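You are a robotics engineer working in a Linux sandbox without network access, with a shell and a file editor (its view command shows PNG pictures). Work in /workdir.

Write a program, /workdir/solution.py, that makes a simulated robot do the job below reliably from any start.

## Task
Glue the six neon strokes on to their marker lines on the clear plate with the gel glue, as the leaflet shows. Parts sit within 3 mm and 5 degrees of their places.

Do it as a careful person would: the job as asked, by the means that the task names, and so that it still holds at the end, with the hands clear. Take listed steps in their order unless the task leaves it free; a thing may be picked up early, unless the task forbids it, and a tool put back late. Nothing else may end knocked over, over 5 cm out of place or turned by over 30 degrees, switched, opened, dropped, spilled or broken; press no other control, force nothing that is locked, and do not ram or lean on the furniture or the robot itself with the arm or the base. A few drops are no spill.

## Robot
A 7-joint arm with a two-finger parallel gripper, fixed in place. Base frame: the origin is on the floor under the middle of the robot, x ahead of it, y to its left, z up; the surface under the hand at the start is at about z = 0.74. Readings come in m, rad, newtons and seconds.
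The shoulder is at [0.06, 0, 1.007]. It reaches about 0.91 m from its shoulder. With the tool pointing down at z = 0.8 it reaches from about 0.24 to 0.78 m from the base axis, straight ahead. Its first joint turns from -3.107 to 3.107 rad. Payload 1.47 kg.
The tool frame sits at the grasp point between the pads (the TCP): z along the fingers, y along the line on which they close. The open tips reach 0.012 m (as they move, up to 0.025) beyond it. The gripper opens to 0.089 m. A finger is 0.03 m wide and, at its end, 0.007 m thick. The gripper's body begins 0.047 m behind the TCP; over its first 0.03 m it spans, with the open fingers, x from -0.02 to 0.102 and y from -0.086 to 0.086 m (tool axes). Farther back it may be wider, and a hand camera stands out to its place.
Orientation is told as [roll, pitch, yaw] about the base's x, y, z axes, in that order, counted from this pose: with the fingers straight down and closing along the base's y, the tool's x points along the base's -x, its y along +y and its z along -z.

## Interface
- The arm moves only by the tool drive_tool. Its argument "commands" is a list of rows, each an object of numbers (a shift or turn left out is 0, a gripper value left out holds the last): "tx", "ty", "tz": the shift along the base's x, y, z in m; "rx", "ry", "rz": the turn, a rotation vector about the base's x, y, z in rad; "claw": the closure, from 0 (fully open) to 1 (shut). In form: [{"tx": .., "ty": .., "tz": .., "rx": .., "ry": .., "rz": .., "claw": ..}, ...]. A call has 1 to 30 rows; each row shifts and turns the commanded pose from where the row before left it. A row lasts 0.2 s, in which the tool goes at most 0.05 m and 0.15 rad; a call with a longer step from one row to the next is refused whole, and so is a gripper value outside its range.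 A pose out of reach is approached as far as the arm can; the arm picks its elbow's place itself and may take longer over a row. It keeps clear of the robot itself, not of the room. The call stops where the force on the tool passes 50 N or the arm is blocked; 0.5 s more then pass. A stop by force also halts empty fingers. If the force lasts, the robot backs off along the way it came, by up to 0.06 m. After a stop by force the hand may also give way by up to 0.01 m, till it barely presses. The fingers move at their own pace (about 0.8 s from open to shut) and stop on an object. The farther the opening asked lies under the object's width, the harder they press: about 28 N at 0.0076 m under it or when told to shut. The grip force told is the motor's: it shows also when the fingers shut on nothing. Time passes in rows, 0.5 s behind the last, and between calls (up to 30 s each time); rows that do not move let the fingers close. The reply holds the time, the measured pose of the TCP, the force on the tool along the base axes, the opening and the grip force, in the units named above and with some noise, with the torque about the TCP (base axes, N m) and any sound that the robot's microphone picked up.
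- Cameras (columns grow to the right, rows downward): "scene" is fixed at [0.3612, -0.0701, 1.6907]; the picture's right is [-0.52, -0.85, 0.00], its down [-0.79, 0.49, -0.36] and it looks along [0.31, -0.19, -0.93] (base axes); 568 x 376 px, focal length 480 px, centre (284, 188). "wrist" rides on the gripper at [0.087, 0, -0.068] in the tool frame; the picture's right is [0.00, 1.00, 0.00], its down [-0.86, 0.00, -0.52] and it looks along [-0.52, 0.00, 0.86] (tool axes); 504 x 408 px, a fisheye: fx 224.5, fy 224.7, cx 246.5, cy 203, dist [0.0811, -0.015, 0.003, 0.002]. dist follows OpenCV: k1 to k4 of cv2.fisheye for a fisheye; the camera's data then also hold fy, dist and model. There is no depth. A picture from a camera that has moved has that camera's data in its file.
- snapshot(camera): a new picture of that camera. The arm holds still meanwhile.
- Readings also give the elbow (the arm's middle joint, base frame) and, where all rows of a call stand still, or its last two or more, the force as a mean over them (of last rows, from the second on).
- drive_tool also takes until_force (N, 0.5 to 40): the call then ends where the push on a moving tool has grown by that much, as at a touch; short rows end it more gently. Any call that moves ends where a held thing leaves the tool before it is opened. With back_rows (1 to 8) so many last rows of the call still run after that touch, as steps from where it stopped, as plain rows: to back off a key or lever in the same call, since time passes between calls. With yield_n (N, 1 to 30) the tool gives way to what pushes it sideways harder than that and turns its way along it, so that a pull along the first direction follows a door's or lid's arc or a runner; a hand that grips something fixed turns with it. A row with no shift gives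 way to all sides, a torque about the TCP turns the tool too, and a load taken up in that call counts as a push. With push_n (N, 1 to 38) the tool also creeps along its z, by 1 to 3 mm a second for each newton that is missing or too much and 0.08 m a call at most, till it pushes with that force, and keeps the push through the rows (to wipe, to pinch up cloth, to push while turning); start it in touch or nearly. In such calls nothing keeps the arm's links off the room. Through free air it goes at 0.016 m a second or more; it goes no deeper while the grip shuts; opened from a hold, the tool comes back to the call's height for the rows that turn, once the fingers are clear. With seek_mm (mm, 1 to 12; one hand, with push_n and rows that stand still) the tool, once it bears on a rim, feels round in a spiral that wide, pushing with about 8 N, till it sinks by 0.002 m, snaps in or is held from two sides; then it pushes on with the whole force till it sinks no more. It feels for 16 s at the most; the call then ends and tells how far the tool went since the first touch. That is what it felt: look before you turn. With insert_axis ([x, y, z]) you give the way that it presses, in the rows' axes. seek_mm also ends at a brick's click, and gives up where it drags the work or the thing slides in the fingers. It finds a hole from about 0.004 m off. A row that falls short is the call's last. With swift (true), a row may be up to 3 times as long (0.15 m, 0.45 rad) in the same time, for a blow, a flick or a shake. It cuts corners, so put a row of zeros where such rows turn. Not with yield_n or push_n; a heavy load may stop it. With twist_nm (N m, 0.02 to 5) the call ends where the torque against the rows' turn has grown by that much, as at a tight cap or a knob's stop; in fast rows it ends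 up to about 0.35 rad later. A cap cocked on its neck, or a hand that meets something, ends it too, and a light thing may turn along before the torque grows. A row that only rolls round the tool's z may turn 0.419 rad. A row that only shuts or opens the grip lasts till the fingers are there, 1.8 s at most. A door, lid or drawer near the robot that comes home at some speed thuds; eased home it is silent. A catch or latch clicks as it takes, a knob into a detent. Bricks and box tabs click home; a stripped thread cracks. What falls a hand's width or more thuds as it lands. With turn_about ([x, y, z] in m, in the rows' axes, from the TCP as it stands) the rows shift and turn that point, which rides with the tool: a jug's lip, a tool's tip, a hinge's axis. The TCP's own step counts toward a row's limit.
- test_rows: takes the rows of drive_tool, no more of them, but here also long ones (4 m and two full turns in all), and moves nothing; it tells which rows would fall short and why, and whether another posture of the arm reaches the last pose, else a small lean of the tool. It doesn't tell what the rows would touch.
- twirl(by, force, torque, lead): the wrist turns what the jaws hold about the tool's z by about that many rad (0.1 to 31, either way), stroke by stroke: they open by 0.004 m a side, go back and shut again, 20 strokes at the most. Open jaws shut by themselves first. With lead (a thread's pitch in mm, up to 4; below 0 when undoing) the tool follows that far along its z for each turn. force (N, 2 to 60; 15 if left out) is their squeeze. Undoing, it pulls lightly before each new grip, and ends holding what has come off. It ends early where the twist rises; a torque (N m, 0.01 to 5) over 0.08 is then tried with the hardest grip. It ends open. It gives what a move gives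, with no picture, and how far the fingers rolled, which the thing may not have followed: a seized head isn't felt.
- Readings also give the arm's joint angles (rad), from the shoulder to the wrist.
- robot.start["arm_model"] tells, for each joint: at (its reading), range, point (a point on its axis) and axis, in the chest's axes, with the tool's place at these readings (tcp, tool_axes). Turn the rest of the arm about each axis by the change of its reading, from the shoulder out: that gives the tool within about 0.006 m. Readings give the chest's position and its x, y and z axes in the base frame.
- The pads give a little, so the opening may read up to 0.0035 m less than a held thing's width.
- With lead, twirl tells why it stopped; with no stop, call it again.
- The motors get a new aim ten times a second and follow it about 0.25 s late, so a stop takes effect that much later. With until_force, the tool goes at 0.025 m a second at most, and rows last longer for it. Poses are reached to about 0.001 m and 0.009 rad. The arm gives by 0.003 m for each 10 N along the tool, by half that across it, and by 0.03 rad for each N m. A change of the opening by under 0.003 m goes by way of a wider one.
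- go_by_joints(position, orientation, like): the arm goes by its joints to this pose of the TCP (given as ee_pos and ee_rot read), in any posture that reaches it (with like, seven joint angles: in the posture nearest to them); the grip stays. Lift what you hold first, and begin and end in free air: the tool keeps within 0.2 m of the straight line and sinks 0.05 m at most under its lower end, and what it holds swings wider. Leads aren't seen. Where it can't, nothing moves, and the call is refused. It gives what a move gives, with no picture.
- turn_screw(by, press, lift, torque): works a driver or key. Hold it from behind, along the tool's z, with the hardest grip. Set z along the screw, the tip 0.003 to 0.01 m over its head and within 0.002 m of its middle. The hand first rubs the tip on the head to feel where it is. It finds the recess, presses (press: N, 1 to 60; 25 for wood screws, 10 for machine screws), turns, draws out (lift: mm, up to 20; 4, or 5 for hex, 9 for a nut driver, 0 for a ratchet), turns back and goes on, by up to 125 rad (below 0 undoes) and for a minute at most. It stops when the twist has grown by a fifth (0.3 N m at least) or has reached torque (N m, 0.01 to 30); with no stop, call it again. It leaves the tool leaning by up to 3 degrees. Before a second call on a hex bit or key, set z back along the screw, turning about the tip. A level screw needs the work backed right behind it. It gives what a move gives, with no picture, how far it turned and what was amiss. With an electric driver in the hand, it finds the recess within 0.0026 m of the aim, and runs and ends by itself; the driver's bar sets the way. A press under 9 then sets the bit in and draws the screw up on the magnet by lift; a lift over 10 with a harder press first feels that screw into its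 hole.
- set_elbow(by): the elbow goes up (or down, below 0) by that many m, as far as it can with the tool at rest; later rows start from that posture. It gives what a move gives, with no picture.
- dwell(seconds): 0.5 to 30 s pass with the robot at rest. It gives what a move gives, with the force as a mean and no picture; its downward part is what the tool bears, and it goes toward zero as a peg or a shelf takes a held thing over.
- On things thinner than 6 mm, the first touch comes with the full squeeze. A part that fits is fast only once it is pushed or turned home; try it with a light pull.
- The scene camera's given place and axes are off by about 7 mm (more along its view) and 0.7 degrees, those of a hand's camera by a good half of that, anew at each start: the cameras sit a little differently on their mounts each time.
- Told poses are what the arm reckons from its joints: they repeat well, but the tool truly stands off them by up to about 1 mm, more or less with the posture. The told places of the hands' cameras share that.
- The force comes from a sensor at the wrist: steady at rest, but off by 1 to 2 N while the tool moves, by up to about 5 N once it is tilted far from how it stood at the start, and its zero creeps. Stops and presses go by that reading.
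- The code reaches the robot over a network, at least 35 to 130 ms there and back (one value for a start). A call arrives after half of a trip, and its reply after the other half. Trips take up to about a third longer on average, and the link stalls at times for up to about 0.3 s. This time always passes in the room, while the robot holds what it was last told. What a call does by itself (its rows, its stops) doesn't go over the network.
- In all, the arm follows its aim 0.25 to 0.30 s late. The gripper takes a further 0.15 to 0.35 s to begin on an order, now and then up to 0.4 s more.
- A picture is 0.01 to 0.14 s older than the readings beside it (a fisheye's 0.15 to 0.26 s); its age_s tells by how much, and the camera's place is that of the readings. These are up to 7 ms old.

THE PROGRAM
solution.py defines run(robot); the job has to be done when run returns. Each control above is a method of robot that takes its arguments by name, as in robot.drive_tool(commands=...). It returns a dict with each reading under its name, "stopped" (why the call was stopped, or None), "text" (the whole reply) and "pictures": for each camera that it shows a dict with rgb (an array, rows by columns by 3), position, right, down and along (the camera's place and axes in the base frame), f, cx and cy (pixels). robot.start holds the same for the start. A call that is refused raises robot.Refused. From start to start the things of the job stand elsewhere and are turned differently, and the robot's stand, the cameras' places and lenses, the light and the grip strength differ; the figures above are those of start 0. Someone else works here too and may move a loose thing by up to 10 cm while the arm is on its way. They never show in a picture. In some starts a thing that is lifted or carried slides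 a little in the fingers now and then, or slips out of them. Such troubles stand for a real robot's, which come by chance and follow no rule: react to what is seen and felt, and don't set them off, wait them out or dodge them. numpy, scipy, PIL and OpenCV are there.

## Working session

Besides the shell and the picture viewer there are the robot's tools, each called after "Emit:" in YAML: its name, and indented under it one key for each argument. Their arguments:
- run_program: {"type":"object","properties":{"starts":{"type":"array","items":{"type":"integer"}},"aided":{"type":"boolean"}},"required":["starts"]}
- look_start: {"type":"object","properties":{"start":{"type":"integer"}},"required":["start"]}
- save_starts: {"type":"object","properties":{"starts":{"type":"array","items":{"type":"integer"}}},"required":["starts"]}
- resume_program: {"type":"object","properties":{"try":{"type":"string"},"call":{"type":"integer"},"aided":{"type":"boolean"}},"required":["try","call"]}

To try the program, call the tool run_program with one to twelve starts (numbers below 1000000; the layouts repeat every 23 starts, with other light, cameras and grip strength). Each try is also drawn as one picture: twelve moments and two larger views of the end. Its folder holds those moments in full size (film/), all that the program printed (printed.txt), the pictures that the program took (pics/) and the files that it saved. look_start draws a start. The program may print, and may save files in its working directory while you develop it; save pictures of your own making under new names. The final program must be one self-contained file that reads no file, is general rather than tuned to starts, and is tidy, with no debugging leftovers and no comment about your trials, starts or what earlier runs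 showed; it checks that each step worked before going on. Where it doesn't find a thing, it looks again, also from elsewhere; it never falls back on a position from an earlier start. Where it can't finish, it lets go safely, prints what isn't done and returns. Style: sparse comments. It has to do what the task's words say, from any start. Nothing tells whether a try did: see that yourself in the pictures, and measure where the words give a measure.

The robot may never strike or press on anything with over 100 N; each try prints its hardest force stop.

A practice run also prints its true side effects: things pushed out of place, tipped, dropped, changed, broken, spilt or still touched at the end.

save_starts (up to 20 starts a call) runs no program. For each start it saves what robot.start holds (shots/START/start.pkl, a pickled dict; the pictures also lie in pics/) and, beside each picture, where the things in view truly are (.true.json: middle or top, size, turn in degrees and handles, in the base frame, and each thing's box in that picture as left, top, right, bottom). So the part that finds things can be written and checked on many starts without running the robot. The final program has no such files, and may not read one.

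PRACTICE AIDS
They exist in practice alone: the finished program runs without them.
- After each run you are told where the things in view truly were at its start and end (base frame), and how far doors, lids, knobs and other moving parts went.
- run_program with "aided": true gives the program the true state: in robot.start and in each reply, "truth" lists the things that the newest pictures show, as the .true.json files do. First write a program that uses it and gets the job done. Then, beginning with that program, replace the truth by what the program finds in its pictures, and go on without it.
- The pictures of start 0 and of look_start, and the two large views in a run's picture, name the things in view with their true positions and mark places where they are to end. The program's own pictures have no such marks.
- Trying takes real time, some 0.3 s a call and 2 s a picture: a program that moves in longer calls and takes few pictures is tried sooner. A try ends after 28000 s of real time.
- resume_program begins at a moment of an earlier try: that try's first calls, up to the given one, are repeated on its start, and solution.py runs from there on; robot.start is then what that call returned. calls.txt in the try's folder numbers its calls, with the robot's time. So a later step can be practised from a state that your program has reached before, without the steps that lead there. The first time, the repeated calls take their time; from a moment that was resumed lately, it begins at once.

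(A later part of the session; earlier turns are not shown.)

```bash
cd /workdir; cat src/70_job.py
```

```text
# ---------------------------------------------------------------- the job

WET_TIME, FETCH_TIME, SET_TIME = 57.0, 16.0, 16.5
HOVER = 0.06
# winding, lean, and the hand's place from the plate: ahead, to the left, up
WIDE_VIEWS = [(0.3, 0.0, -0.17, -0.17, 0.25), (0.3, 0.0, -0.17, 0.19, 0.25), (0.3, 0.3, -0.03, 0.28, 0.22),
              (0.3, 0.3, -0.03, 0.0, 0.22), (0.3, 0.3, -0.05, -0.26, 0.22)]
CLOSE_VIEWS = [(0.4, 0.35, -0.03, -0.01, 0.12), (0.4, -0.2, 0.02, 0.01, 0.09), (2.0, 0.0, -0.01, 0.02, 0.09),
               (3.3, 0.0, -0.03, 0.0, 0.11), (4.6, 0.0, 0.0, -0.02, 0.09)]


def viewpoint(plate, winding, lean, *offset):
    p = plate[:3, 3] + offset
    return within_reach(hand(p, bearing(p) + winding, lean))


def offset_between(A, B):
    d = change(A, B)
    return norm(d[:3]), norm(d[3:])


class Job:
    def __init__(self, robot):
        self.arm = Arm(robot)
        self.room = None
        self.glued = []
        self.held = None
        self.in_hand = None
        self.width = 0.0
        self.holder_known = False
        self.winding = 0.0
        self.dry_at = 0.0
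        self.dot_rounds = dict.fromkeys(STROKES, 0)

    @property
    def loose(self):
        return [s for s in STROKES if s not in self.glued]

    # ------------------------------------------------------------ getting about

    def route(self, goal, opening):
        """The lowest clear way to the goal."""
        points = hand_points(round(max(opening, self.arm.opening), 3))
        if self.held:
            points = np.vstack([points, apply(self.in_hand, self.held.hull)])
        for height, pull in ((0.065, 0), (0.1, 0), (0.1, 0.05), (0.15, 0.03), (0.15, 0.09), (0.22, 0.16)):
            across = sweep(self.arm.polar, to_polar(goal), self.room.table + height, pull)
            way = in_steps([self.arm.aim, *across, goal], 0.045)
            gaps = [self.room.clearance(apply(T, points), [self.held]) for T in way]
            ends = np.minimum(gaps[0] + 2 * MM * np.arange(len(way)), gaps[-1] + 2 * MM * np.arange(len(way))[::-1])
            if np.all(gaps >= np.minimum(ends, 8 * MM) - 1e-6):
                break
        return way

    def travel(self, goal, opening=None):
        way = self.route(goal, opening or 0)
        if not self.arm.can_follow(way):
            dbg("cannot follow", self.arm.reading["joint angles"])  # dbg
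            self.refold(to_polar(goal))
            way = self.route(goal, opening or 0)
        self.arm.move(way, opening=opening, rest=1)

    def refold(self, towards):
        """Go up and back, and from there by the joints into the plain posture."""
        here = self.arm.polar
        high = np.array([0.45, here[1], 1.0, 0, 0, np.clip(here[5], 0.3, 2 * np.pi - 0.3)])
        self.arm.follow(self.route(from_polar(high), 0))
        high[[1, 5]] = towards[[1, 5]]
        self.arm.refold(from_polar(high))

    def pictures(self, plate, places):
        views = []
        for place in places:
            goal = viewpoint(plate, *place)
            if self.room:
                self.travel(goal, 0.0)
            else:
                self.arm.move(sweep(self.arm.polar, to_polar(goal), 0.9, 0) + [goal], opening=0.0, rest=2)
            views.append(self.arm.look())
        return views

    # ------------------------------------------------------------ looking round

    def spot_plate(self):
        arm = self.arm
        spots = [spot_plate(arm.view(p, name)) for name, p in arm.robot.start["pictures"].items()]
        for b in (0.0, 0.6, -0.6):
            if max(spots)[0] > 0.6:
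                break
            arm.refold(from_polar([0.45, b, 1.05, 0, 0, 0.4]))
            arm.wait(0.5)
            spots += [spot_plate(arm.look(name)) for name in arm.mounts]
        score, x, y, yaw = max(spots)
        if score < 0.5:
            raise Trouble("the marked plate is not to be seen")
        return flat_pose(x, y, TABLE_Z + PLATE_RISE, yaw)

    def feel_level(self, plate):
        """The plate's height, by a touch of the shut fingers on a bare part of it."""
        spot = apply(plate, (0.065, -0.045, finger_reach(0) + 8 * MM))
        goal = hand(spot, bearing(spot) + 4.6)
        self.arm.move(sweep(self.arm.polar, to_polar(goal), spot[2] + 0.03, 0) + [goal], rest=1)
        if not self.arm.feel(shifted(goal, -0.02 * UP), step=1.5 * MM):
            raise Trouble("the plate was not felt")
        force = self.arm.wait(0.5)
        level = self.arm.tool[2, 3] - finger_reach(0)
        dbg("level", round(level, 4), "fit", round(plate[2, 3], 4), force)  # dbg
        self.arm.rise(0.07)
        return level

    def survey(self):
        plate = self.spot_plate()
        self.arm.refold(from_polar([0.42, bearing(plate[:3, 3]), 1.0, 0, 0, 0.3]))
        views = self.pictures(plate, WIDE_VIEWS + CLOSE_VIEWS)
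        plate = calibrate(views, plate, False)
        plate[2, 3] = self.feel_level(plate)
        plate = calibrate(views, plate, True)
        holder = find(BOTTLE_IN_HOLDER, views, plate[2, 3] - PLATE_RISE + HOLDER_FLOOR)
        if holder is None:
            raise Trouble("the glue bottle is not to be seen")
        self.room = Room(plate, holder, find_leaflets(views, plate), bare_table(views))
        self.find_strokes(views)
        dbg_survey(self, views)  # dbg

    def find_strokes(self, views):
        for stroke in self.loose:
            T = find(stroke, views, self.room.table)
            self.room.strokes.pop(stroke, None)
            if T is not None:
                self.room.strokes[stroke] = T
        self.room.note_clutter()

    def search(self, stroke):
        """Look the table over until the stroke is found."""
        for turn_by, aside in ((0, 0), (0.5, 0.07), (-0.6, -0.07)):
            views = self.pictures(self.room.plate, [(w + turn_by, lean, x, y + aside, z)
                                                    for w, lean, x, y, z in WIDE_VIEWS])
            self.room.bare |= bare_table(views)
            self.find_strokes(views)
            if stroke in self.room.strokes:
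                return
        raise Trouble(f"the {stroke.name} is not to be seen")

    def trim_plate(self, view):
        plate, marks = track_plate(view, self.room.plate, self.loose)
        dbg("plate", marks, show(inverse(self.room.plate) @ plate)[[0, 1, 5]])  # dbg
        if marks >= 8:
            self.room.plate = plate
            for stroke in self.glued:
                self.room.strokes[stroke] = plate @ stroke.home

    def others(self, stroke):
        return [(s, T) for s, T in self.room.strokes.items() if s is not stroke]

    # ------------------------------------------------------------ holding things

    def grasp(self, thing, width, meant, T):
        """Close on the thing at T; the hand was meant to stand at meant, and the pads centre what they close on."""
        self.arm.fingers(0.0)
        if not -4 * MM < self.arm.opening - width < 3 * MM:
            self.arm.fingers(width + 0.012)
            raise Trouble(f"the fingers did not close on the {thing.name}")
        missed = np.clip((inverse(meant) @ self.arm.tool)[:3, 3], -2 * MM, 2 * MM) * [1, 0, 1]
        self.held, self.in_hand, self.width = thing, shifted(inverse(meant) @ T, -missed), width

    def release(self, opening):
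        self.arm.fingers(opening)
        self.held = None

    def check_hold(self):
        """Look whether the held thing has slid in the fingers; gives the picture."""
        thing, view = self.held, self.arm.look()
        if not self.still_holding():
            raise Trouble(f"the {thing.name} slipped out of the fingers")
        start = view.tool @ self.in_hand
        score, T = refit(thing, view, start, SLID, self.others(thing), start[:3, :3].T @ view.tool[:3, :3])
        moved = norm(view.project(apply(T, thing.hull)) - view.project(apply(start, thing.hull))).max()
        dbg("hold", thing.name, round(score, 2), "px", round(moved, 1), show(inverse(view.tool) @ T @ inverse(self.in_hand)), round(self.arm.opening, 4), self.arm.reading["gripper_force"], "old", dbg_err(thing, start), "new", dbg_err(thing, T))  # dbg
        if score < 0.5:
            raise Trouble(f"the {thing.name} does not show in the fingers")
        if moved > 7:
            self.in_hand = inverse(view.tool) @ T
        return view

    def still_holding(self):
        if self.arm.opening < self.width - 4.5 * MM:
            self.held = None
        return self.held is not None

    # ------------------------------------------------------------ the glue

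    def take_bottle(self, grip, winding):
        arm, room = self.arm, self.room
        goal = bottle_at(room.holder[:3, 3], winding) @ grip
        self.travel(goal @ pose((0, 0, -HOVER)), 0.05)
        score, holder = refit(BOTTLE_IN_HOLDER, arm.look(), room.holder, (0.01, 0.01, 0, 0, 0, 0))
        dbg("holder", round(score, 2), show(inverse(room.holder) @ holder)[:2], dbg_err(BOTTLE, holder))  # dbg
        if score < 0.6:
            raise Trouble("the glue bottle is not in its holder")
        if not self.holder_known:
            room.holder, self.holder_known = holder, True
        standing = bottle_at(holder[:3, 3], winding)
        arm.move([standing @ grip], 0.02)
        arm.settle((0, 0, 0), (standing @ grip)[:3, 3])
        self.grasp(BOTTLE, 2 * BOTTLE.RADIUS, standing @ grip, standing)
        dbg("gripped", show(inverse(standing @ grip) @ arm.tool), arm.reading["wrist_force"])  # dbg
        arm.rise(BOTTLE_LIFT)

    def nozzle_at(self, tip, winding):
        return bottle_at(tip, winding) @ inverse(self.in_hand)

    def return_bottle(self, winding):
        arm, floor = self.arm, self.room.holder[:3, 3]
        self.travel(self.nozzle_at(floor + BOTTLE_LIFT * UP, winding))
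        self.check_hold()
        arm.move([self.nozzle_at(floor + h * UP, winding) for h in (BOTTLE_LIFT, 0.021)], 0.02)
        arm.settle(self.in_hand[:3, 3], floor + 0.021 * UP)

        def short():
            return apply(arm.tool, self.in_hand[:3, 3])[2] - floor[2]

        arm.feel(shifted(arm.aim, -0.023 * UP), force=3, step=5 * MM)
        dbg("returned", show(inverse(pose(floor)) @ arm.tool @ self.in_hand)[:3], arm.reading["wrist_force"])  # dbg
        if short() > 6 * MM:
            arm.seek_down()
            dbg("sought", show(inverse(pose(floor)) @ arm.tool @ self.in_hand)[:3], arm.reading["stopped"])  # dbg
        if short() > 6 * MM:
            arm.rise(BOTTLE_LIFT - short())
            raise Trouble("the bottle did not go into its holder")
        self.release(0.05)
        arm.move([arm.aim @ pose((0, 0, -HOVER))], 0.03)

    def dot_glue(self, stroke, next_winding):
        """Dot the stroke's line and put the bottle back; gives the time of the first dot."""
        arm, room = self.arm, self.room
        runs = stroke.dots + (0, 7, -7)[self.dot_rounds[stroke] % 3] * MM
        self.dot_rounds[stroke] += 1

        def dots():
            return apply(room.plate @ stroke.home, at_height(stroke.along(runs)[0], 0))

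        grip, winding = min(islice(bottle_ways(room, dots()), 4), default=(None, None),
                            key=lambda way: abs(way[1] % (2 * np.pi) - next_winding) + 10 * abs(way[1]))
        if grip is None:
            raise Trouble("the glue bottle is out of reach")
        self.winding = winding
        self.take_bottle(grip, winding)
        self.travel(self.nozzle_at(dots()[0] + 0.03 * UP, winding))
        self.trim_plate(self.check_hold())
        first = None
        for dot in dots():
            over = self.nozzle_at(dot + 0.025 * UP, winding)
            arm.move([shifted(arm.aim, (over[2, 3] - arm.aim[2, 3]) * UP), over, shifted(over, -0.02 * UP)], 0.025)
            first = first or arm.time
            if not arm.feel(shifted(over, -0.033 * UP)):
                raise Trouble("the nozzle did not touch the plate")
            dbg("dot", show(inverse(pose(dot)) @ arm.tool @ self.in_hand)[:3], arm.reading["wrist_force"])  # dbg
        arm.move([shifted(arm.aim, 0.03 * UP), self.nozzle_at(dots().mean(0) + 0.05 * UP, winding)], 0.025, rest=1)
        view = self.check_hold()
        seen = sum(dot_shows(view, room.plate, stroke, s) for s in runs)
        dbg("dots seen", seen, "of", len(runs))  # dbg
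        self.return_bottle(winding)
        if seen < len(runs) - 1:
            raise Trouble("the glue dots do not show on the line")
        return first

    # ------------------------------------------------------------ the strokes

    def approach(self, stroke, choose):
        """Hover over the stroke and see just where it stands; gives what choose makes of its pose."""
        room = self.room
        for _ in range(4):
            if stroke not in room.strokes:
                self.search(stroke)
            T = room.strokes[stroke]
            grip, aim = choose(T)
            self.travel(within_reach(shifted(grip.taking(T), HOVER * UP)), grip.spread)
            view = self.arm.look()
            score, seen = refit(stroke, view, T, ON_LEVEL, self.others(stroke))
            dbg("over", stroke.name, round(score, 2), show(inverse(T) @ seen)[[0, 1, 5]], dbg_err(stroke, seen), "cost", round(grip.cost, 2))  # dbg
            if score < 0.75:
                seen = find(stroke, [view], room.table)
            if seen is None:
                del room.strokes[stroke]
                continue
            room.strokes[stroke] = seen
            distance, angle = offset_between(T, seen)
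            if score >= 0.75 and distance < 0.01 and angle < 0.15 and grip.can_take(room, seen):
                return grip, aim
        raise Trouble(f"the {stroke.name} could not be approached")

    def take(self, grip):
        arm, stroke = self.arm, grip.stroke
        T = self.room.strokes[stroke]
        goal = grip.taking(T)
        near = shifted(goal, 0.016 * UP)
        arm.move([shifted(goal, LIFT * UP), near], 0.02)
        arm.settle((0, 0, 0), near[:3, 3])
        if arm.feel(shifted(arm.aim, -0.016 * UP), force=3, step=4 * MM):
            arm.rise(LIFT)
            raise Trouble(f"the fingers met something at the {stroke.name}")
        self.grasp(stroke, grip.width, goal, goal @ inverse(grip.holding(T)) @ T)
        dbg("took", show(inverse(goal) @ arm.tool), arm.reading["wrist_force"])  # dbg
        del self.room.strokes[stroke]
        arm.rise(LIFT)

    def lower(self, T):
        """Stand the held stroke at T and let go of it; gives the pose it is seen in."""
        arm, stroke = self.arm, self.held
        goal = T @ inverse(self.in_hand)
        if not self.room.clearance(apply(goal, hand_points(round(self.width + 0.003, 3))), [stroke]) > -1.5 * MM:
            raise Trouble(f"the {stroke.name} sits too badly in the fingers")
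        arm.move([shifted(goal, max(arm.aim[2, 3] - goal[2, 3], 4 * MM) * UP), shifted(goal, 4 * MM * UP)], 0.02)
        arm.settle(self.in_hand[:3, 3], T[:3, 3] + 4 * MM * UP)
        if not arm.feel(shifted(arm.aim, -9 * MM * UP), step=1.5 * MM):
            raise Trouble(f"the {stroke.name} did not touch down")
        dbg("down", show(inverse(T) @ arm.tool @ self.in_hand), arm.reading["wrist_force"])  # dbg
        self.release(self.width + 0.005)
        self.room.strokes[stroke] = T
        view = arm.look()
        score, seen = refit(stroke, view, T, (0.003, 0.003, 0, 0, 0, 0.1), self.others(stroke))
        dbg("stands", round(score, 2), show(inverse(T) @ seen)[[0, 1, 5]], dbg_err(stroke, seen))  # dbg
        self.room.strokes[stroke] = seen
        return view, seen

    def carry(self, T):
        self.travel(shifted(T @ inverse(self.in_hand), LIFT * UP))
        return self.check_hold()

    def lay_ready(self, stroke, ways):
        """Look the stroke over and, if it cannot go to its line as it lies, lay it somewhere better."""
        def choose(T):
            way = direct_way(self.room, ways, T)
            return (way[0], None) if way else staging_way(self.room, stroke, ways, T)

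        for _ in range(3):
            grip, rest = self.approach(stroke, choose)
            if rest is None:
                return grip
            self.take(grip)
            self.carry(rest)
            self.lower(rest)
            self.arm.rise(LIFT)
        raise Trouble(f"the {stroke.name} could not be laid ready")

    def holds_fast(self, stroke, free_force):
        """Pull lightly: a glued stroke brings the plate's weight with it."""
        arm = self.arm
        self.grasp(stroke, self.width, arm.tool, self.room.strokes[stroke])
        arm.rise(3 * MM)
        pull = free_force[2] - arm.wait(0.5)[2]
        dbg("pull", round(pull, 2))  # dbg
        if pull > 0.7:
            arm.rise(-3 * MM)
            self.release(self.width + 0.005)
        return pull > 0.7

    def mount(self, stroke):
        arm, room = self.arm, self.room
        ways = placing_ways(room, stroke)

        def choose(T):
            way = direct_way(room, ways, T)
            if way is None:
                raise Trouble(f"the {stroke.name} no longer lies ready")
            return way

        if arm.time > self.dry_at - FETCH_TIME:
            if abs(arm.reading["joint angles"][2]) > 0.5:
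                self.refold(arm.polar)
            self.lay_ready(stroke, ways)
            self.dry_at = self.dot_glue(stroke, arm.polar[5]) + WET_TIME
        grip, home = self.approach(stroke, choose)
        self.take(grip)
        self.trim_plate(self.carry(room.plate @ home))
        dbg("glue age", round(arm.time - self.dry_at + WET_TIME, 1))  # dbg
        if arm.time > self.dry_at - 4:
            raise Trouble("the glue is too old")
        self.dry_at = 0.0
        view, seen = self.lower(room.plate @ home)
        self.trim_plate(view)
        dbg("off", show(inverse(room.plate @ home) @ seen)[[0, 1, 5]], dbg_true(stroke))  # dbg
        free_force = arm.wait(SET_TIME)
        if not self.holds_fast(stroke, free_force):
            arm.rise(LIFT)
            raise Trouble(f"the {stroke.name} did not stick")
        self.glued.append(stroke)
        arm.rise(LIFT)

    # ------------------------------------------------------------ the whole job

    def lay_aside(self):
        room, stroke = self.room, self.held

        def can_leave(T):
            return room.allows(T @ inverse(self.in_hand), round(self.width + 0.005, 3), [stroke], LIFT)

        rest = resting_place(room, stroke, placing_ways(room, stroke), can_leave, self.arm.tool[:3, 3])
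        if rest is None:
            raise Trouble(f"there is no room to put the {stroke.name} down")
        self.carry(rest)
        self.lower(rest)

    def empty_hand(self):
        """Put away whatever is held and lift the hand clear."""
        arm = self.arm
        arm.wait(0.5)
        if self.still_holding():
            if self.held is BOTTLE:
                self.return_bottle(self.winding)
            else:
                self.lay_aside()
        lift = self.room.table + 0.09 - arm.aim[2, 3]
        if lift > 0:
            arm.follow([within_reach(shifted(arm.aim, lift * UP))], 0.02)

    def work(self):
        self.survey()
        for stroke in STROKES:
            dbg("====", stroke.name)  # dbg
            for tries_left in range(2, -1, -1):
                try:
                    self.empty_hand()
                    self.mount(stroke)
                    break
                except Trouble as trouble:
                    dbg("TROUBLE", trouble, "|", self.arm.reading["text"][-200:].replace("\n", " "))  # dbg
                    self.arm.look()  # dbg
                    self.arm.look("scene")  # dbg
                    if not tries_left:
                        raise
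                    print(f"{trouble}; trying again")
        self.refold(self.arm.polar)


def run(robot):
    job = Job(robot)
    dbg_start(job)  # dbg
    try:
        job.work()
    except Trouble as trouble:
        print("not done:", trouble)
        job.arm.look()  # dbg
        job.arm.look("scene")  # dbg
    dbg_end(job)  # dbg
```

```bash
cd /workdir; cat dev/dbg.py dev/load.py dev/t21.py dev/sum.py dev/pv.py; ls runs | tail -30; ls runs/022* | head -40
```

```text
import pickle
DBG = dict(log=[], out=[], truth={}, job=None)
TN = dict(zip([s.name for s in STROKES] + ['glue bottle'], ['blue neon vee', 'long blue neon stroke', 'short green neon stroke', 'long green neon stroke', 'orange neon curl', 'pink neon hook', 'gel glue bottle']))
np.set_printoptions(precision=2, suppress=True, linewidth=170)
def show(T): return np.r_[T[:3, 3] * 1000, np.degrees(Rotation.from_matrix(T[:3, :3]).as_rotvec())].round(1)
def dbg(*a):
    line = f"{DBG['job'].arm.time:6.1f} p{len(DBG['log']) - 1} " + ' '.join(map(str, a))
    DBG['out'].append(line); open('out.txt', 'a').write(line + '\n')
def dbg_start(job): DBG.update(job=job, log=[], out=[], truth={})
def dbg_look(arm, camera):
    r = arm.robot.snapshot(camera=camera); job = DBG['job']
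    DBG['truth'] = {t['name']: t for t in r.get('truth') or []}
    DBG['log'].append(dict(cam=camera, pic=r['pictures'][camera], tool=arm.tool, opening=arm.opening, truth=r.get('truth'), time=arm.time, mount=arm.mounts['wrist'].copy(),
        held=job.held and job.held.name, in_hand=job.in_hand, plate=job.room and job.room.plate, strokes=job.room and {s.name: T for s, T in job.room.strokes.items()}))
    return arm.view(r['pictures'][camera], camera)
def dbg_err(thing, T):
    t = {t['name']: t for t in DBG['job'].arm.reading.get('truth') or []}.get(TN[thing.name]) and DBG['truth'].get(TN[thing.name]) or DBG['truth'].get(TN[thing.name])
    if not t: return ''
    if thing is BOTTLE: return f"err {((apply(T, (0, 0, .0485)) - t['centre']) * 1000).round(1)} tilt {t['tilt']}"
    k = thing.skin([0.0])[:, :2]; c = apply(T, np.r_[(k.min(0) + k.max(0)) / 2, .008])
    dy = np.degrees(wrap(yaw_of(T) - np.radians(t['yaw']))); dy = (dy + 90) % 180 - 90 if thing.straight else dy
    return f"err {((c - t['centre']) * 1000).round(1)} {dy:.0f} tilt {t['tilt']}"
def dbg_survey(job, views):
    dbg('survey', show(job.room.plate), 'found', len(job.room.strokes), 'leaflets', [show(l)[[0, 1, 5]].tolist() for l in job.room.leaflets], 'mount', job.arm.mounts['wrist'] * 1000)
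def dbg_end(job):
    pickle.dump(DBG['log'], open('log.pkl', 'wb'))
def dbg_true(stroke):
    t, p = DBG['truth'].get(TN[stroke.name]), DBG['truth'].get('marked clear plate')
    if not t or not p: return ''
    k = stroke.skin([0.0])[:, :2]; c = apply(flat_pose(*p['centre'], np.radians(p['yaw'])) @ stroke.home, np.r_[(k.min(0) + k.max(0)) / 2, .01])
    return f"TRUE {((t['centre'] - c) * 1000).round(1)} {t['yaw'] - p['yaw']} tilt {t['tilt']}"
import glob,pickle,numpy as np
for f in sorted(glob.glob('/workdir/src/*.py')): exec(compile(open(f).read(),f,'exec'))
np.set_printoptions(precision=2,suppress=True,linewidth=170)
def load(path):
    L=pickle.load(open(path,'rb')); m={'wrist':np.zeros(6),'scene':np.zeros(6)}; T={}
    for l in L:
        l['v']=View(l['pic'],m[l['cam']],l['tool'])
        for t in l.get('truth') or []: T[t['name']]=t
    return L,T
TN=dict(zip([s.name for s in STROKES],['blue neon vee','long blue neon stroke','short green neon stroke','long green neon stroke','orange neon curl','pink neon hook']))
def true_pose(s,t):
    c=np.array(t.get('middle',t.get('centre'))); yaw=np.radians(t['turn'] if 'turn' in t else t['yaw'])
    k=s.skin([0.0])[:,:2]; bb=(k.min(0)+k.max(0))/2
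    return flat_pose(c[0],c[1],c[2]-0.008,yaw)@pose(at_height(-bb,0))
def survey(n):
    L,T=load(glob.glob(f'/workdir/runs/01[56]_start{n}/log.pkl')[0])
    W=[l['v'] for l in L if l['cam']=='wrist']
    p=T['marked clear plate']; c=p.get('middle',p.get('centre'))
    P=calibrate(W,flat_pose(c[0],c[1],.747,-np.pi/2),True)
    return L,T,P
def tile(v,s,S,extra=(),size=250,outline=None):
    px=v.project(apply(S,s.core)); c=(px.min(0)+px.max(0))/2; h=max((px.max(0)-px.min(0)).max()/2+24,22); k=size/2/h
    M=np.array([[k,0,size/2-k*c[0]],[0,k,size/2-k*c[1]]]); im=cv2.warpAffine(v.rgb[...,::-1].copy(),M,(size,size),flags=cv2.INTER_CUBIC)
    g=np.stack(np.meshgrid(np.arange(size),np.arange(size)),-1).reshape(-1,2); g=(g-M[:,2])/k
    for X,col in [(S,(0,0,255))]+[(e,(0,255,255)) for e in extra]:
        m=(s.gaps(apply(inverse(X),v.camera[:3,3]),v.rays(g)@X[:3,:3])<0).reshape(size,size).astype(np.uint8)
        cv2.drawContours(im,cv2.findContours(m,cv2.RETR_LIST,cv2.CHAIN_APPROX_NONE)[0],-1,col,1)
    if outline is not None:
        for q in outline: cv2.circle(im,tuple(np.int32(q*k+M[:,2]+.5)),1,(255,255,255),-1)
    return im[::-1,::-1].copy()
def sheet(tiles,cols=6,path='/tmp/a.png'):
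    while len(tiles)%cols: tiles.append(tiles[0]*0)
    cv2.imwrite(path,np.vstack([np.hstack(tiles[k:k+cols]) for k in range(0,len(tiles),cols)]))
import json
from PIL import Image
def picview(f,mount,C):
    d=json.load(open(f[:-4]+'.json')); d['rgb']=np.array(Image.open(f).convert('RGB')); v=View(d,mount,None); v.tool=v.told@inverse(C); return v
def show(T): return np.r_[T[:3,3]*1000,np.degrees(Rotation.from_matrix(T[:3,:3]).as_rotvec())].round(1)

def make_room(n):
    L,T,P=survey(n); W=[l['v'] for l in L if l['cam']=='wrist']
    R=Room(P,find(BOTTLE_IN_HOLDER,W,.752),find_leaflets(W,P),bare_table(W))
    for s in STROKES: R.strokes[s]=true_pose(s,T[TN[s.name]])
    R.note_clutter(); return R
BYNAME={s.name:s for s in STROKES+[BOTTLE]}
def runlog(n):
    L=pickle.load(open(glob.glob(f'/workdir/runs/{n:03d}_*/log.pkl' if isinstance(n,int) else f'/workdir/runs/{n}/log.pkl')[0],'rb'))
    for l in L:
        l['v']=View(l['pic'],l['mount'] if l['cam']=='wrist' else np.zeros(6),l['tool']); l['T']={t['name']:t for t in l.get('truth') or []}
    return L
exec(open('/workdir/dev/load.py').read())
import os,collections
def centre(s,T):
    k=s.skin([0.0])[:,:2]; return apply(T,np.r_[(k.min(0)+k.max(0))/2,.008])
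R=collections.defaultdict(list)
for d in sorted(glob.glob('runs/02[12]_*')):
    L=runlog(os.path.basename(d))
    for line in open(d+'/out.txt'):
        w=line.split()
        if len(w)<4 or w[2] not in('over','hold','stands'): continue
        l=L[int(w[1][1:])]; v=l['v']
        if w[2]=='stands': s=cur
        else:
            s=[s for s in STROKES if s.name in line]
            if not s: continue
            s=cur=s[0]
        t=l['T'].get(TN[s.name])
        if not t or t['tilt']>2: continue
        others=[(BYNAME[n],T) for n,T in l['strokes'].items() if n!=s.name]
        if w[2]=='hold': S=v.tool@l['in_hand']; ax=S[:3,:3].T@v.tool[:3,:3]; sc,T=refit(s,v,S,(.005,.002,0,0,0,.03),others,ax); 
        else: S=l['strokes'][s.name]; sc,T=refit(s,v,S,ON_LEVEL,others)
        if sc<.4: continue
        a=yaw_of(v.tool); f=lambda X:(turn('z',-a)@(centre(s,X)-t['centre']))[:2]*1000
        R[w[2],s.name].append(np.r_[f(T),f(S),sc,os.path.basename(d).split('start')[1]].astype(float))
for k in sorted(R):
    a=np.array(R[k]); print(k,len(a),'fit mean',a[:,:2].mean(0),'sd',a[:,:2].std(0),'max',np.abs(a[:,:2]).max(0),'| prior',a[:,2:4].mean(0),a[:,2:4].std(0),'score',a[:,4].min().round(2),np.median(a[:,4]).round(2))
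for kind in ('over','hold','stands'):
    a=np.vstack([R[k] for k in R if k[0]==kind]); print(kind,{int(n):a[a[:,5]==n,:2].mean(0).round(1).tolist() for n in set(a[:,5])})
import sys,glob,re
for d in sorted(glob.glob(f'/workdir/runs/{int(sys.argv[1]):03d}_*'),key=lambda d:int(d.split('start')[1])):
    if len(sys.argv)>2 and d.split('start')[1] not in sys.argv[2:]: continue
    print('#',d.split('/')[-1]); row=''; n=0
    for l in open(d+'/out.txt'):
        l=l.rstrip(); w=l.split()
        if len(w)<3 or not w[1].startswith('p'): continue
        k=w[2]; odd=False
        if k=='====':
            if row: print(row)
            row='  '+' '.join(w[3:5])[:10].ljust(11)
        elif k=='glue': row+=f' age {w[4]}'
        elif k=='off': row+=' '+re.sub(r' +',' ',l[l.index('off'):])
        elif k=='pull': row+=f' pull {w[3]}'
        elif k=='level': print('  level',w[3],w[5])
        elif k=='hold':
            m=re.search(r' ([\d.]+) px ([\d.]+)',l); e=re.search(r'old err \[(.*?)\]',l)
            odd=float(m[1])<.65 or float(m[2])>6 or (e and max(abs(float(x)) for x in e[1].split())>2.9)
        elif k=='over': odd=float(re.search(r' (\d\.\d+) \[',l)[1])<.8
        elif k=='stands': odd=float(w[3])<.75
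        elif k=='dots': odd=w[4]!=w[6]
        elif k=='survey': odd='found 6' not in l
        elif k=='cannot': row+=' refold'
        elif k=='sought': row+=' sought'
        elif k not in('holder','gripped','plate','dot','returned','took','down'): odd=True
        if odd:
            n+=1
            if n<14: print('    !',re.sub(r' +',' ',l.split('|')[0])[:210])
    print(row)
exec(open('/workdir/dev/load.py').read())
import sys
# pv.py run cols scale idx... [crop=l,t,r,b]
L=runlog(sys.argv[1]); cols=int(sys.argv[2]); sc=float(sys.argv[3]); crop=None; tiles=[]
for a in sys.argv[4:]:
    if a.startswith('crop='): crop=list(map(int,a[5:].split(',')))
for a in sys.argv[4:]:
    if a.startswith('crop='): continue
    l=L[int(a)]; im=np.asarray(l['pic']['rgb'])[...,::-1]
    if l['cam']=='wrist':
        im=im[::-1,::-1]
    else: im=cv2.resize(im,(504,408))
    if crop: im=im[crop[1]:crop[3],crop[0]:crop[2]]
    im=cv2.resize(np.ascontiguousarray(im),None,fx=sc,fy=sc,interpolation=cv2.INTER_CUBIC); cv2.putText(im,f"{a} {l['time']:.0f}s",(4,16),0,.55,(0,0,255),1); tiles.append(im)
sheet(tiles,cols)
016_start14
016_start15
016_start16
016_start17
016_start18
016_start19
016_start20
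016_start21
016_start22
017_start2
018_start2
019_start2
020_start0
020_start1
020_start2
020_start5
021_start10
021_start11
021_start2
021_start4
021_start5
021_start6
021_start7
021_start8
022_start11
022_start12
022_start13
022_start15
022_start4
022_start8
runs/022_start11:
calls.txt
film
film.png
log.pkl
out.txt
pics
printed.txt
solution.py

runs/022_start12:
calls.txt
film
film.png
log.pkl
out.txt
pics
printed.txt
solution.py

runs/022_start13:
calls.txt
film
film.png
log.pkl
out.txt
pics
printed.txt
solution.py

runs/022_start15:
calls.txt
film
film.png
log.pkl
out.txt
pics
printed.txt
solution.py
```

```bash
cd /workdir; sed -i "s/os.path.basename(d).split('start')\[1\]\].astype(float)/int(os.path.basename(d).split('start')[1])]/" dev/t21.py; time python3 dev/t21.py; cat runs/022_start12/out.txt | cut -c1-200
```

```text
('hold', 'blue vee') 11 fit mean [-0.84  0.37] sd [1.36 0.85] max [3.26 2.17] | prior [-0.57  0.09] [0.87 0.53] score 0.75 0.89
('hold', 'long blue stroke') 12 fit mean [0.51 0.04] sd [0.6  0.92] max [1.67 1.47] | prior [0.05 0.16] [0.69 0.37] score 0.94 0.96
('hold', 'long green stroke') 11 fit mean [-0.84  0.39] sd [1.   0.83] max [2.02 1.61] | prior [-0.93 -0.11] [0.75 0.39] score 0.76 0.91
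('hold', 'orange curl') 13 fit mean [-0.52  0.19] sd [1.15 0.76] max [3.32 1.64] | prior [-0.18  0.26] [1.67 0.38] score 0.64 0.83
('hold', 'pink hook') 8 fit mean [0.2 0.6] sd [0.66 1.26] max [1.65 3.31] | prior [-0.17  0.01] [1.04 0.33] score 0.61 0.96
('hold', 'short green stroke') 9 fit mean [-1.14  0.51] sd [1.38 0.72] max [3.04 1.75] | prior [-1.02  0.05] [1.02 0.41] score 0.82 0.92
('over', 'blue vee') 32 fit mean [-1.   -0.02] sd [0.93 1.07] max [2.32 1.83] | prior [-0.44  0.23] [1.35 1.17] score 0.94 0.99
('over', 'long blue stroke') 29 fit mean [-0.44 -0.08] sd [0.88 0.82] max [2.33 1.85] | prior [-0.01  0.02] [1.32 0.81] score 0.92 0.99
('over', 'long green stroke') 21 fit mean [-0.84  0.1 ] sd [1.17 1.2 ] max [2.95 1.94] | prior [-0.37  0.03] [1.21 1.56] score 0.9 0.99
('over', 'orange curl') 21 fit mean [-0.34  0.24] sd [1.01 0.69] max [2.17 1.71] | prior [0.15 0.41] [1.4  0.96] score 0.87 0.99
('over', 'pink hook') 17 fit mean [-0.63 -0.29] sd [1.26 0.94] max [3.08 1.88] | prior [-0.07 -0.67] [1.26 0.84] score 0.91 0.97
('over', 'short green stroke') 21 fit mean [-0.57  0.44] sd [0.76 1.04] max [1.96 2.06] | prior [0.16 0.38] [1.28 1.26] score 0.84 0.96
('stands', 'blue vee') 11 fit mean [-1.29  0.34] sd [1.45 1.13] max [3.76 2.97] | prior [-0.97  0.24] [1.06 0.53] score 0.56 0.78
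('stands', 'long blue stroke') 11 fit mean [-0.61 -0.41] sd [1.09 1.12] max [2.12 1.64] | prior [-0.13 -0.26] [0.81 0.37] score 0.84 0.95
('stands', 'long green stroke') 10 fit mean [-0.96  0.71] sd [0.77 0.9 ] max [2.08 2.05] | prior [-1.09  0.19] [0.94 0.59] score 0.91 0.98
('stands', 'orange curl') 10 fit mean [-0.57 -0.14] sd [1.43 0.96] max [2.67 1.84] | prior [-0.69  0.12] [1.51 0.61] score 0.75 0.9
('stands', 'pink hook') 7 fit mean [-0.08 -0.36] sd [0.9  1.47] max [1.4  2.58] | prior [-0.21 -0.18] [1.09 0.78] score 0.61 0.93
('stands', 'short green stroke') 9 fit mean [-1.99  0.31] sd [2.27 0.83] max [5.49 1.7 ] | prior [-0.44 -0.12] [1.01 0.51] score 0.73 0.87
over {2: [-0.5, 0.1], 4: [-0.6, 0.0], 5: [-1.1, -0.1], 6: [-0.6, 0.9], 7: [-0.6, 0.6], 8: [-1.0, -0.1], 10: [-0.1, -0.2], 11: [-1.5, -1.1], 12: [-0.0, 0.3], 13: [-0.5, 0.6], 15: [-0.7, -0.5]}
hold {2: [-0.2, 0.2], 4: [-1.8, 0.5], 5: [-0.6, -0.0], 6: [-0.1, 1.2], 7: [-0.2, 0.3], 8: [0.1, -0.5], 10: [-0.3, 0.9], 11: [-2.3, 1.4], 12: [-1.2, -0.0], 13: [0.1, 0.1], 15: [-0.9, 0.4]}
stands {2: [-1.4, -0.1], 4: [-1.6, 1.5], 5: [-1.6, -0.2], 6: [0.0, 1.5], 7: [-0.6, 0.5], 8: [-1.1, -1.3], 10: [-0.8, 0.5], 11: [-3.8, 0.8], 12: [-0.9, -0.3], 13: [-0.4, -0.2], 15: [-1.2, 0.1]}
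  42.4 p9 level 0.7465 fit 0.7459 [ 0.4  -0.13  0.22]
  43.8 p9 survey [ 671.3 -128.7  746.5    0.     0.   -90. ] found 6 leaflets [[863.3, 463.3, -1.0], [851.3, -204.7, 3.0]] mount [ 1.65 -0.31  6.86  1.07 -0.52 -3.9 ]
  43.8 p9 ==== blue vee
  56.1 p10 over blue vee 1.0 [-2.5  0.9 -0.1] err [ 0.7  0.3 -0.5] 0 tilt 0 cost 0.0
  60.8 p11 holder 0.93 [ 0.8 -1.7] err [ 1.6 -0.2 -0. ] tilt 0
  65.7 p11 gripped [-0.2 -0.   0.4 -0.   0.2  0.3] [0.1, -0.2, 0.3]
  69.4 p12 hold glue bottle 0.99 px 3.9 [ 2.7  1.6 -4.4  0.1 -2.5 -0.3] 0.0257 28.7 old err [ 1.6 -0.7 -1. ] tilt 0 new err [-0.3  1.9  1.8] tilt 0
  69.4 p12 plate 134 [ 0.7  0.7 -0.2]
  72.2 p12 dot [ 1.2  0.  -0.3] [0.2, -0.3, 0.6]
  75.4 p12 dot [-0.5 -0.1 -0.2] [0.2, -0.3, 0.1]
  78.7 p12 dot [-0.2  0.1 -0.1] [0.5, -0.4, 0.6]
  80.4 p13 hold glue bottle 0.99 px 2.9 [ 3.1  1.3 -4.2  0.1 -2.2 -0.2] 0.0257 27.9 old err [ 1.6 -1.  -0.2] tilt 0 new err [-0.8  1.7  2.3] tilt 0
  80.4 p13 dots seen 3 of 3
  82.8 p14 hold glue bottle 0.99 px 3.5 [ 2.4  1.3 -4.3  0.1 -2.1 -0.2] 0.0257 27.8 old err [ 1.1 -0.9 -1.3] tilt 0 new err [-0.1  1.8  1.6] tilt 0
  87.3 p14 returned [-0.4 -0.6 -0.2] [0.9, -0.2, 0.8]
  94.5 p15 over blue vee 1.0 [ 0.2 -0.6 -0.2] err [ 1.3  0.4 -0.5] 0 tilt 0 cost 0.0
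 100.3 p15 took [-0.2 -0.  -0.1  0.2  0.2  0. ] [0.3, -0.3, 0.1]
 106.9 p16 hold blue vee 0.94 px 7.3 [-2.6  0.3 -1.4  0.2 -1.3  0.4] 0.0082 28.2 old err [ 0.1 -0.3 -0. ] -0 tilt 1 new err [2.  2.1 1. ] -1 tilt 1
 106.9 p16 plate 78 [-1.2 -0.3  0.1]
 106.9 p16 glue age 36.1
 109.5 p16 down [ 0.2  0.1  2.3  0.  -0.2 -0.3] [0.0, -0.1, 0.3]
 111.2 p17 stands 0.61 [-0.   0.2  0.3] err [ 1.9  1.9 -0.5] 0 tilt 0
 111.2 p17 plate 49 [ 0.3 -0.7 -0. ]
 111.2 p17 off [-0.3  0.9  0.4] TRUE [0. 0. 0.] 0.0 tilt 0
 131.4 p17 pull 2.46
 134.5 p17 ==== long blue stroke
 145.3 p18 over long blue stroke 0.99 [ 0.5 -0.8  0.2] err [ 0.9 -0.1 -0.5] 0 tilt 0 cost 0.0
 148.2 p19 holder 0.89 [-0.1  1. ] err [ 1.4  0.8 -0. ] tilt 0
 153.1 p19 gripped [-0.3 -0.   0.2 -0.   0.3  0.4] [0.2, 0.0, 0.2]
 156.5 p20 hold glue bottle 0.99 px 4.4 [ 1.4  0.8 -4.   0.1 -2.3 -0.2] 0.0257 27.8 old err [ 0.4  1.2 -0.7] tilt 0 new err [-0.8  2.5  2.3] tilt 0
 156.5 p20 plate 84 [-1.5  0.4  0.3]
 159.4 p20 dot [ 0.2  0.9 -0.4] [0.7, 0.1, 0.5]
 162.6 p20 dot [ 0.1  0.6 -0.5] [0.6, -0.3, 0.6]
 165.7 p20 dot [-0.2  0.1 -0.4] [0.3, -0.2, 0.4]
 168.0 p21 hold glue bottle 0.99 px 4.8 [ 1.   1.5 -3.5  0.1 -2.2 -0.4] 0.0257 27.4 old err [-0.2  0.2 -0.6] tilt 0 new err [-0.5  1.9  2.1] tilt 0
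 168.0 p21 dots seen 3 of 3
 170.2 p22 hold glue bottle 0.98 px 4.5 [ 0.8  1.3 -3.4  0.2 -1.9 -0.5] 0.0257 28.2 old err [ 0.3  0.6 -0.5] tilt 0 new err [0.2 2.1 2.3] tilt 0
 174.8 p22 returned [-0.3  0.5 -0.2] [0.3, -0.2, 0.5]
 180.2 p23 over long blue stroke 0.99 [-0.3  1.1 -0.3] err [ 1.7  0.8 -0.5] -0 tilt 0 cost 0.0
 185.8 p23 took [ 0.4  0.  -0.  -0.   0.2  0. ] [0.2, -0.2, 0.2]
 189.0 p24 hold long blue stroke 0.95 px 2.9 [ 0.6  0.5 -0.4  0.   0.   0.5] 0.0082 28.0 old err [0.  0.2 0.4] 0 tilt 0 new err [0.5 0.8 0.8] -0 tilt 0
 189.0 p24 plate 53 [ 1.7  0.1 -0.3]
 189.0 p24 glue age 31.0
 192.5 p24 down [-0.4  0.3  0.3  0.1  0.1 -0. ] [0.4, 0.0, 0.4]
 193.7 p25 stands 0.95 [ 0.4  0.8 -0.2] err [ 1.4 -0.1 -0.5] -0 tilt 0
 193.7 p25 plate 41 [ 0.1 -0.  -0. ]
 193.7 p25 off [ 0.3  0.8 -0.2] TRUE [1. 1. 0.] 0.0 tilt 0
 213.8 p25 pull 2.44
 216.8 p25 ==== short green stroke
 222.2 p26 over short green stroke 0.97 [-0.6  0.6  0.3] err [ 0.5  0.8 -0.5] 0 tilt 0 cost 0.0
 227.8 p27 holder 0.94 [0.1 1.4] err [ 0.6  1.2 -0. ] tilt 0
 231.4 p27 gripped [-0.8 -0.1 -0.3  0.1  0.3  0.4] [-1.3, -0.8, 0.2]
 234.8 p28 hold glue bottle 0.99 px 4.1 [ 1.4  0.9 -3.8 -0.  -2.1  0.1] 0.0257 27.4 old err [ 0.5  0.6 -0.9] tilt 1 new err [-0.5  2.2  1.9] tilt 1
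 234.8 p28 plate 42 [-0.2 -0.   0.5]
 237.7 p28 dot [-0.2  0.6 -0.4] [0.7, 0.1, 0.6]
 240.5 p28 dot [ 0.7  0.8 -0.3] [0.7, -0.1, 0.3]
 241.9 p29 hold glue bottle 0.99 px 4.7 [ 1.   1.2 -3.5  0.1 -2.3 -0.2] 0.0257 28.7 old err [ 0.4  0.8 -0.8] tilt 0 new err [0.1 2.2 1.9] tilt 0
 241.9 p29 dots seen 2 of 2
 244.4 p30 hold glue bottle 0.99 px 4.2 [ 1.2  1.4 -3.5  0.2 -2.  -0.6] 0.0257 27.7 old err [ 0.1  0.1 -0.5] tilt 1 new err [-0.1  1.9  2.1] tilt 1
 249.1 p30 returned [-0.3  0.1 -0.1] [0.0, -0.3, 0.8]
 256.8 p31 over short green stroke 0.91 [-0.2 -0.1 -0. ] err [ 0.6  0.6 -0.5] 0 tilt 0 cost 0.0
 262.6 p31 took [-0.4  0.6  0.9 -0.1  0.4  0. ] [0.2, -0.2, 0.2]
 265.4 p32 hold short green stroke 0.84 px 1.5 [ 0.6 -0.6 -0.6  0.  -0.1 -0.4] 0.0082 27.6 old err [ 0.7  0.1 -0.8] -0 tilt 1 new err [ 1.3  0.7 -0.2] 0 tilt 1
 265.4 p32 plate 30 [-0.1  0.1 -0.3]
 265.4 p32 glue age 29.2
 269.8 p32 down [ 0.9  0.8  0.2 -0.3 -0.1 -0. ] [0.7, 0.1, 0.0]
 271.0 p33 stands 0.77 [ 1.7 -0.3 -0.3] err [ 1.9  1.1 -0.5] -0 tilt 1
 271.0 p33 plate 7 [ 0.6 -0.  -0.1]
 271.0 p33 off [ 1.7 -0.3 -0.3] TRUE [0. 2. 0.] 0.0 tilt 1
 291.3 p33 pull 2.29
 294.8 p33 ==== long green stroke
 299.5 p34 over long green stroke 0.98 [ 0.9 -1.  -0.1] err [ 0.8  1.7 -0.5] -1 tilt 0 cost 0.88
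 305.4 p35 holder 0.93 [-0.3  1.2] err [ 0.2  0.9 -0. ] tilt 0
 309.8 p35 gripped [ 0.1 -0.1 -0.4  0.   0.3  0.3] [-0.2, -0.4, 0.1]
 313.6 p36 hold glue bottle 0.98 px 4.9 [ 0.5  1.5 -2.9  0.1 -2.1 -0.2] 0.0257 28.0 old err [-1.1  0.6 -0.9] tilt 0 new err [-0.8  2.   1.6] tilt 0
 313.6 p36 plate 27 [ 0.8  1.  -0.1]
 316.3 p36 dot [-0.  -0.5 -0.3] [-0.1, 0.1, 0.7]
 319.4 p36 dot [ 0.8  0.3 -0.5] [0.2, -0.3, 0.4]
 321.0 p37 hold glue bottle 0.99 px 4.8 [ 0.4  1.3 -3.2  0.1 -1.8 -0.3] 0.0257 27.9 old err [-0.3  0.8 -1.2] tilt 0 new err [-0.1  2.2  1.5] tilt 0
 321.0 p37 dots seen 2 of 2
 323.7 p38 hold glue bottle 0.99 px 4.8 [ 0.4  1.2 -3.1  0.1 -2.  -0.4] 0.0257 28.4 old err [-1.   0.7 -0.3] tilt 0 new err [-0.7  1.7  2.3] tilt 0
 326.0 p38 returned [-0.5 -0.  13.9] [0.3, -0.5, 0.2]
 330.9 p38 sought [-1.8  0.7  0. ] stopped in row 3: it sank and bears again, or is held from two sides; the commanded pose is now the measured one
 345.1 p39 over long green stroke 0.99 [0.2 0.9 0.3] err [ 0.6  0.8 -0.5] -0 tilt 0 cost 0.88
 350.9 p39 took [ 1.2 -0.5  0.2  0.2 -0.1  0.2] [0.2, -0.2, 0.1]
 355.5 p40 hold long green stroke 0.81 px 3.4 [-1.1 -1.2 -1.1 -0.1  1.   0.2] 0.0082 27.3 old err [ 0.3  0.7 -0.1] -0 tilt 0 new err [1.6 1.2 0.6] -0 tilt 0
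 355.5 p40 plate 18 [-0.3 -0.6 -0. ]
 355.5 p40 glue age 40.6
 358.9 p40 down [-0.2  0.4  1.  -0.1 -0.1 -0.1] [-0.2, 0.0, 0.2]
 360.1 p41 stands 0.99 [-0.3  0.8 -0.2] err [ 0.7  1.3 -0.5] -0 tilt 0
 360.1 p41 plate 6 [-1.  1.  0.]
 360.1 p41 off [-0.3  0.8 -0.2] TRUE [2. 0. 0.] 0.0 tilt 0
 380.4 p41 pull 2.19
 383.5 p41 ==== orange curl
 388.4 p42 over orange curl 0.92 [-0.5  0.9 -1. ] err [ 0.8  1.5 -0.5] -1 tilt 0 cost 0.25
 394.5 p43 holder 0.88 [0.2 0.2] err [ 1.7  0.9 -0. ] tilt 0
 397.4 p43 gripped [ 0.6  0.6  0.6  0.1 -0.2  0.1] [0.5, -0.3, 0.3]
 401.0 p44 hold glue bottle 0.99 px 3.1 [ 2.4  1.  -4.2  0.  -2.1 -0.1] 0.0257 28.0 old err [ 1.6 -0.2 -0.9] tilt 0 new err [-1.3  0.2  1.9] tilt 0
 401.0 p44 plate 35 [-1. -1.  0.]
 403.7 p44 dot [-0.5 -0.3  0. ] [0.5, -0.1, 0.6]
 406.5 p44 dot [0.5 0.7 0. ] [0.6, -0.3, 0.7]
 408.0 p45 hold glue bottle 0.99 px 3.4 [ 2.5  1.5 -4.1  0.1 -1.8 -0.3] 0.0257 27.7 old err [ 2.2  0.1 -0.1] tilt 0 new err [-1.   0.9  2.6] tilt 0
 408.0 p45 dots seen 2 of 2
 410.7 p46 hold glue bottle 0.98 px 3.5 [ 2.4  1.2 -4.3  0.  -2.2 -0.1] 0.0257 28.3 old err [ 1.  -0.4 -0.4] tilt 0 new err [-1.6  1.1  2.5] tilt 0
 414.1 p46 returned [ 0.1  0.  -0.2] [0.0, -0.1, 0.9]
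 423.3 p47 over orange curl 0.91 [-0.2  0.1  0.1] err [ 0.6  1.4 -0.5] -1 tilt 0 cost 0.25
 430.4 p47 took [ 0.3  0.2  0.3  0.1 -0.1  0.1] [0.3, 0.1, -0.2]
 436.2 p48 hold orange curl 0.53 px 3.9 [ 1.8  1.2 -2.7  0.  -1.7 -0.1] 0.0495 27.8 old err [ 0.7  0.3 -0.7] 0 tilt 1 new err [-0.8  1.2  2.1] 0 tilt 1
 436.2 p48 plate 26 [ 0.8  0.7 -0. ]
 436.2 p48 glue age 33.9
 439.7 p48 down [-0.5 -0.5 -0.1  0.3 -0.1  0.2] [-0.1, 0.1, 0.3]
 441.1 p49 stands 0.78 [-2.7  0.7  3.3] err [ 1.9  1.6 -0.5] 3 tilt 0
 441.1 p49 plate 13 [-0.2 -0.2 -0. ]
 441.1 p49 off [-2.5  0.8  3.3] TRUE [-0.4  2.   0. ] 0.0 tilt 0
 462.1 p49 pull 2.45
 465.4 p49 ==== pink hook
 475.2 p50 over pink hook 0.91 [-1.3  0.4 -0.8] err [ 2.9  1.5 -0.5] -0 tilt 0 cost 0.38
 478.7 p51 holder 0.94 [0.  1.4] err [ 1.6  1.2 -0. ] tilt 0
 483.0 p51 gripped [-0.   0.1 -0.1 -0.  -0.2 -0.3] [0.8, -0.4, 0.1]
 486.3 p52 hold glue bottle 0.99 px 3.9 [ 2.   0.6 -4.5 -0.1 -2.1  0.2] 0.0257 27.7 old err [ 1.3 -0.  -0.8] tilt 0 new err [-1.2  0.4  2.4] tilt 0
 486.3 p52 plate 16 [ 0.8  0.9 -0. ]
 489.3 p52 dot [ 0.4 -0.5 -0.3] [0.4, -0.3, 0.5]
 492.6 p52 dot [ 0.1 -0.1 -0.2] [0.4, -0.1, 0.7]
 494.1 p53 hold glue bottle 0.99 px 3.7 [ 2.3  1.3 -4.4  0.  -1.9 -0. ] 0.0257 27.8 old err [ 0.8 -0.3 -0.9] tilt 0 new err [-2.1  0.7  2.1] tilt 0
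 494.1 p53 dots seen 2 of 2
 496.5 p54 hold glue bottle 0.99 px 3.7 [ 1.4  1.4 -3.6  0.2 -1.7 -0.5] 0.0257 28.1 old err [ 1.1 -0.1 -0.8] tilt 0 new err [-0.6  1.3  1.8] tilt 0
 499.2 p54 returned [ 0.1  0.1 -0.3] [0.3, 0.0, 2.6]
 510.5 p55 over pink hook 0.97 [ 2.7 -0.3  1. ] err [ 0.5 -0.  -0.5] 1 tilt 0 cost 0.38
 516.4 p55 took [-0.6  0.4 -0.3 -0.1 -0.1 -0.2] [0.2, -0.2, 0.1]
 520.2 p56 hold pink hook 0.95 px 1.6 [ 0.3  0.5 -0.2  0.1 -1.4 -0.6] 0.0082 28.1 old err [ 0.3  0.2 -0.2] 0 tilt 1 new err [ 0.6 -0.2 -0.4] 1 tilt 1
 520.2 p56 plate 11 [-0.2 -0.4  0. ]
 520.2 p56 glue age 32.3
 524.5 p56 down [ 1.  -0.2  0.7  0.2  0.   0.5] [0.0, 0.1, 0.2]
 525.7 p57 stands 0.93 [1.8 0.4 1.1] err [ 1.3 -0.8 -1.5] 1 tilt 1
 525.7 p57 plate 0 [0. 0. 0.]
 525.7 p57 off [1.8 0.4 1.1] TRUE [ 1.  -0.4  1. ] 0.0 tilt 1
 546.0 p57 pull 2.74
real	0m8.580s
user	0m7.972s
sys	0m0.284s
```

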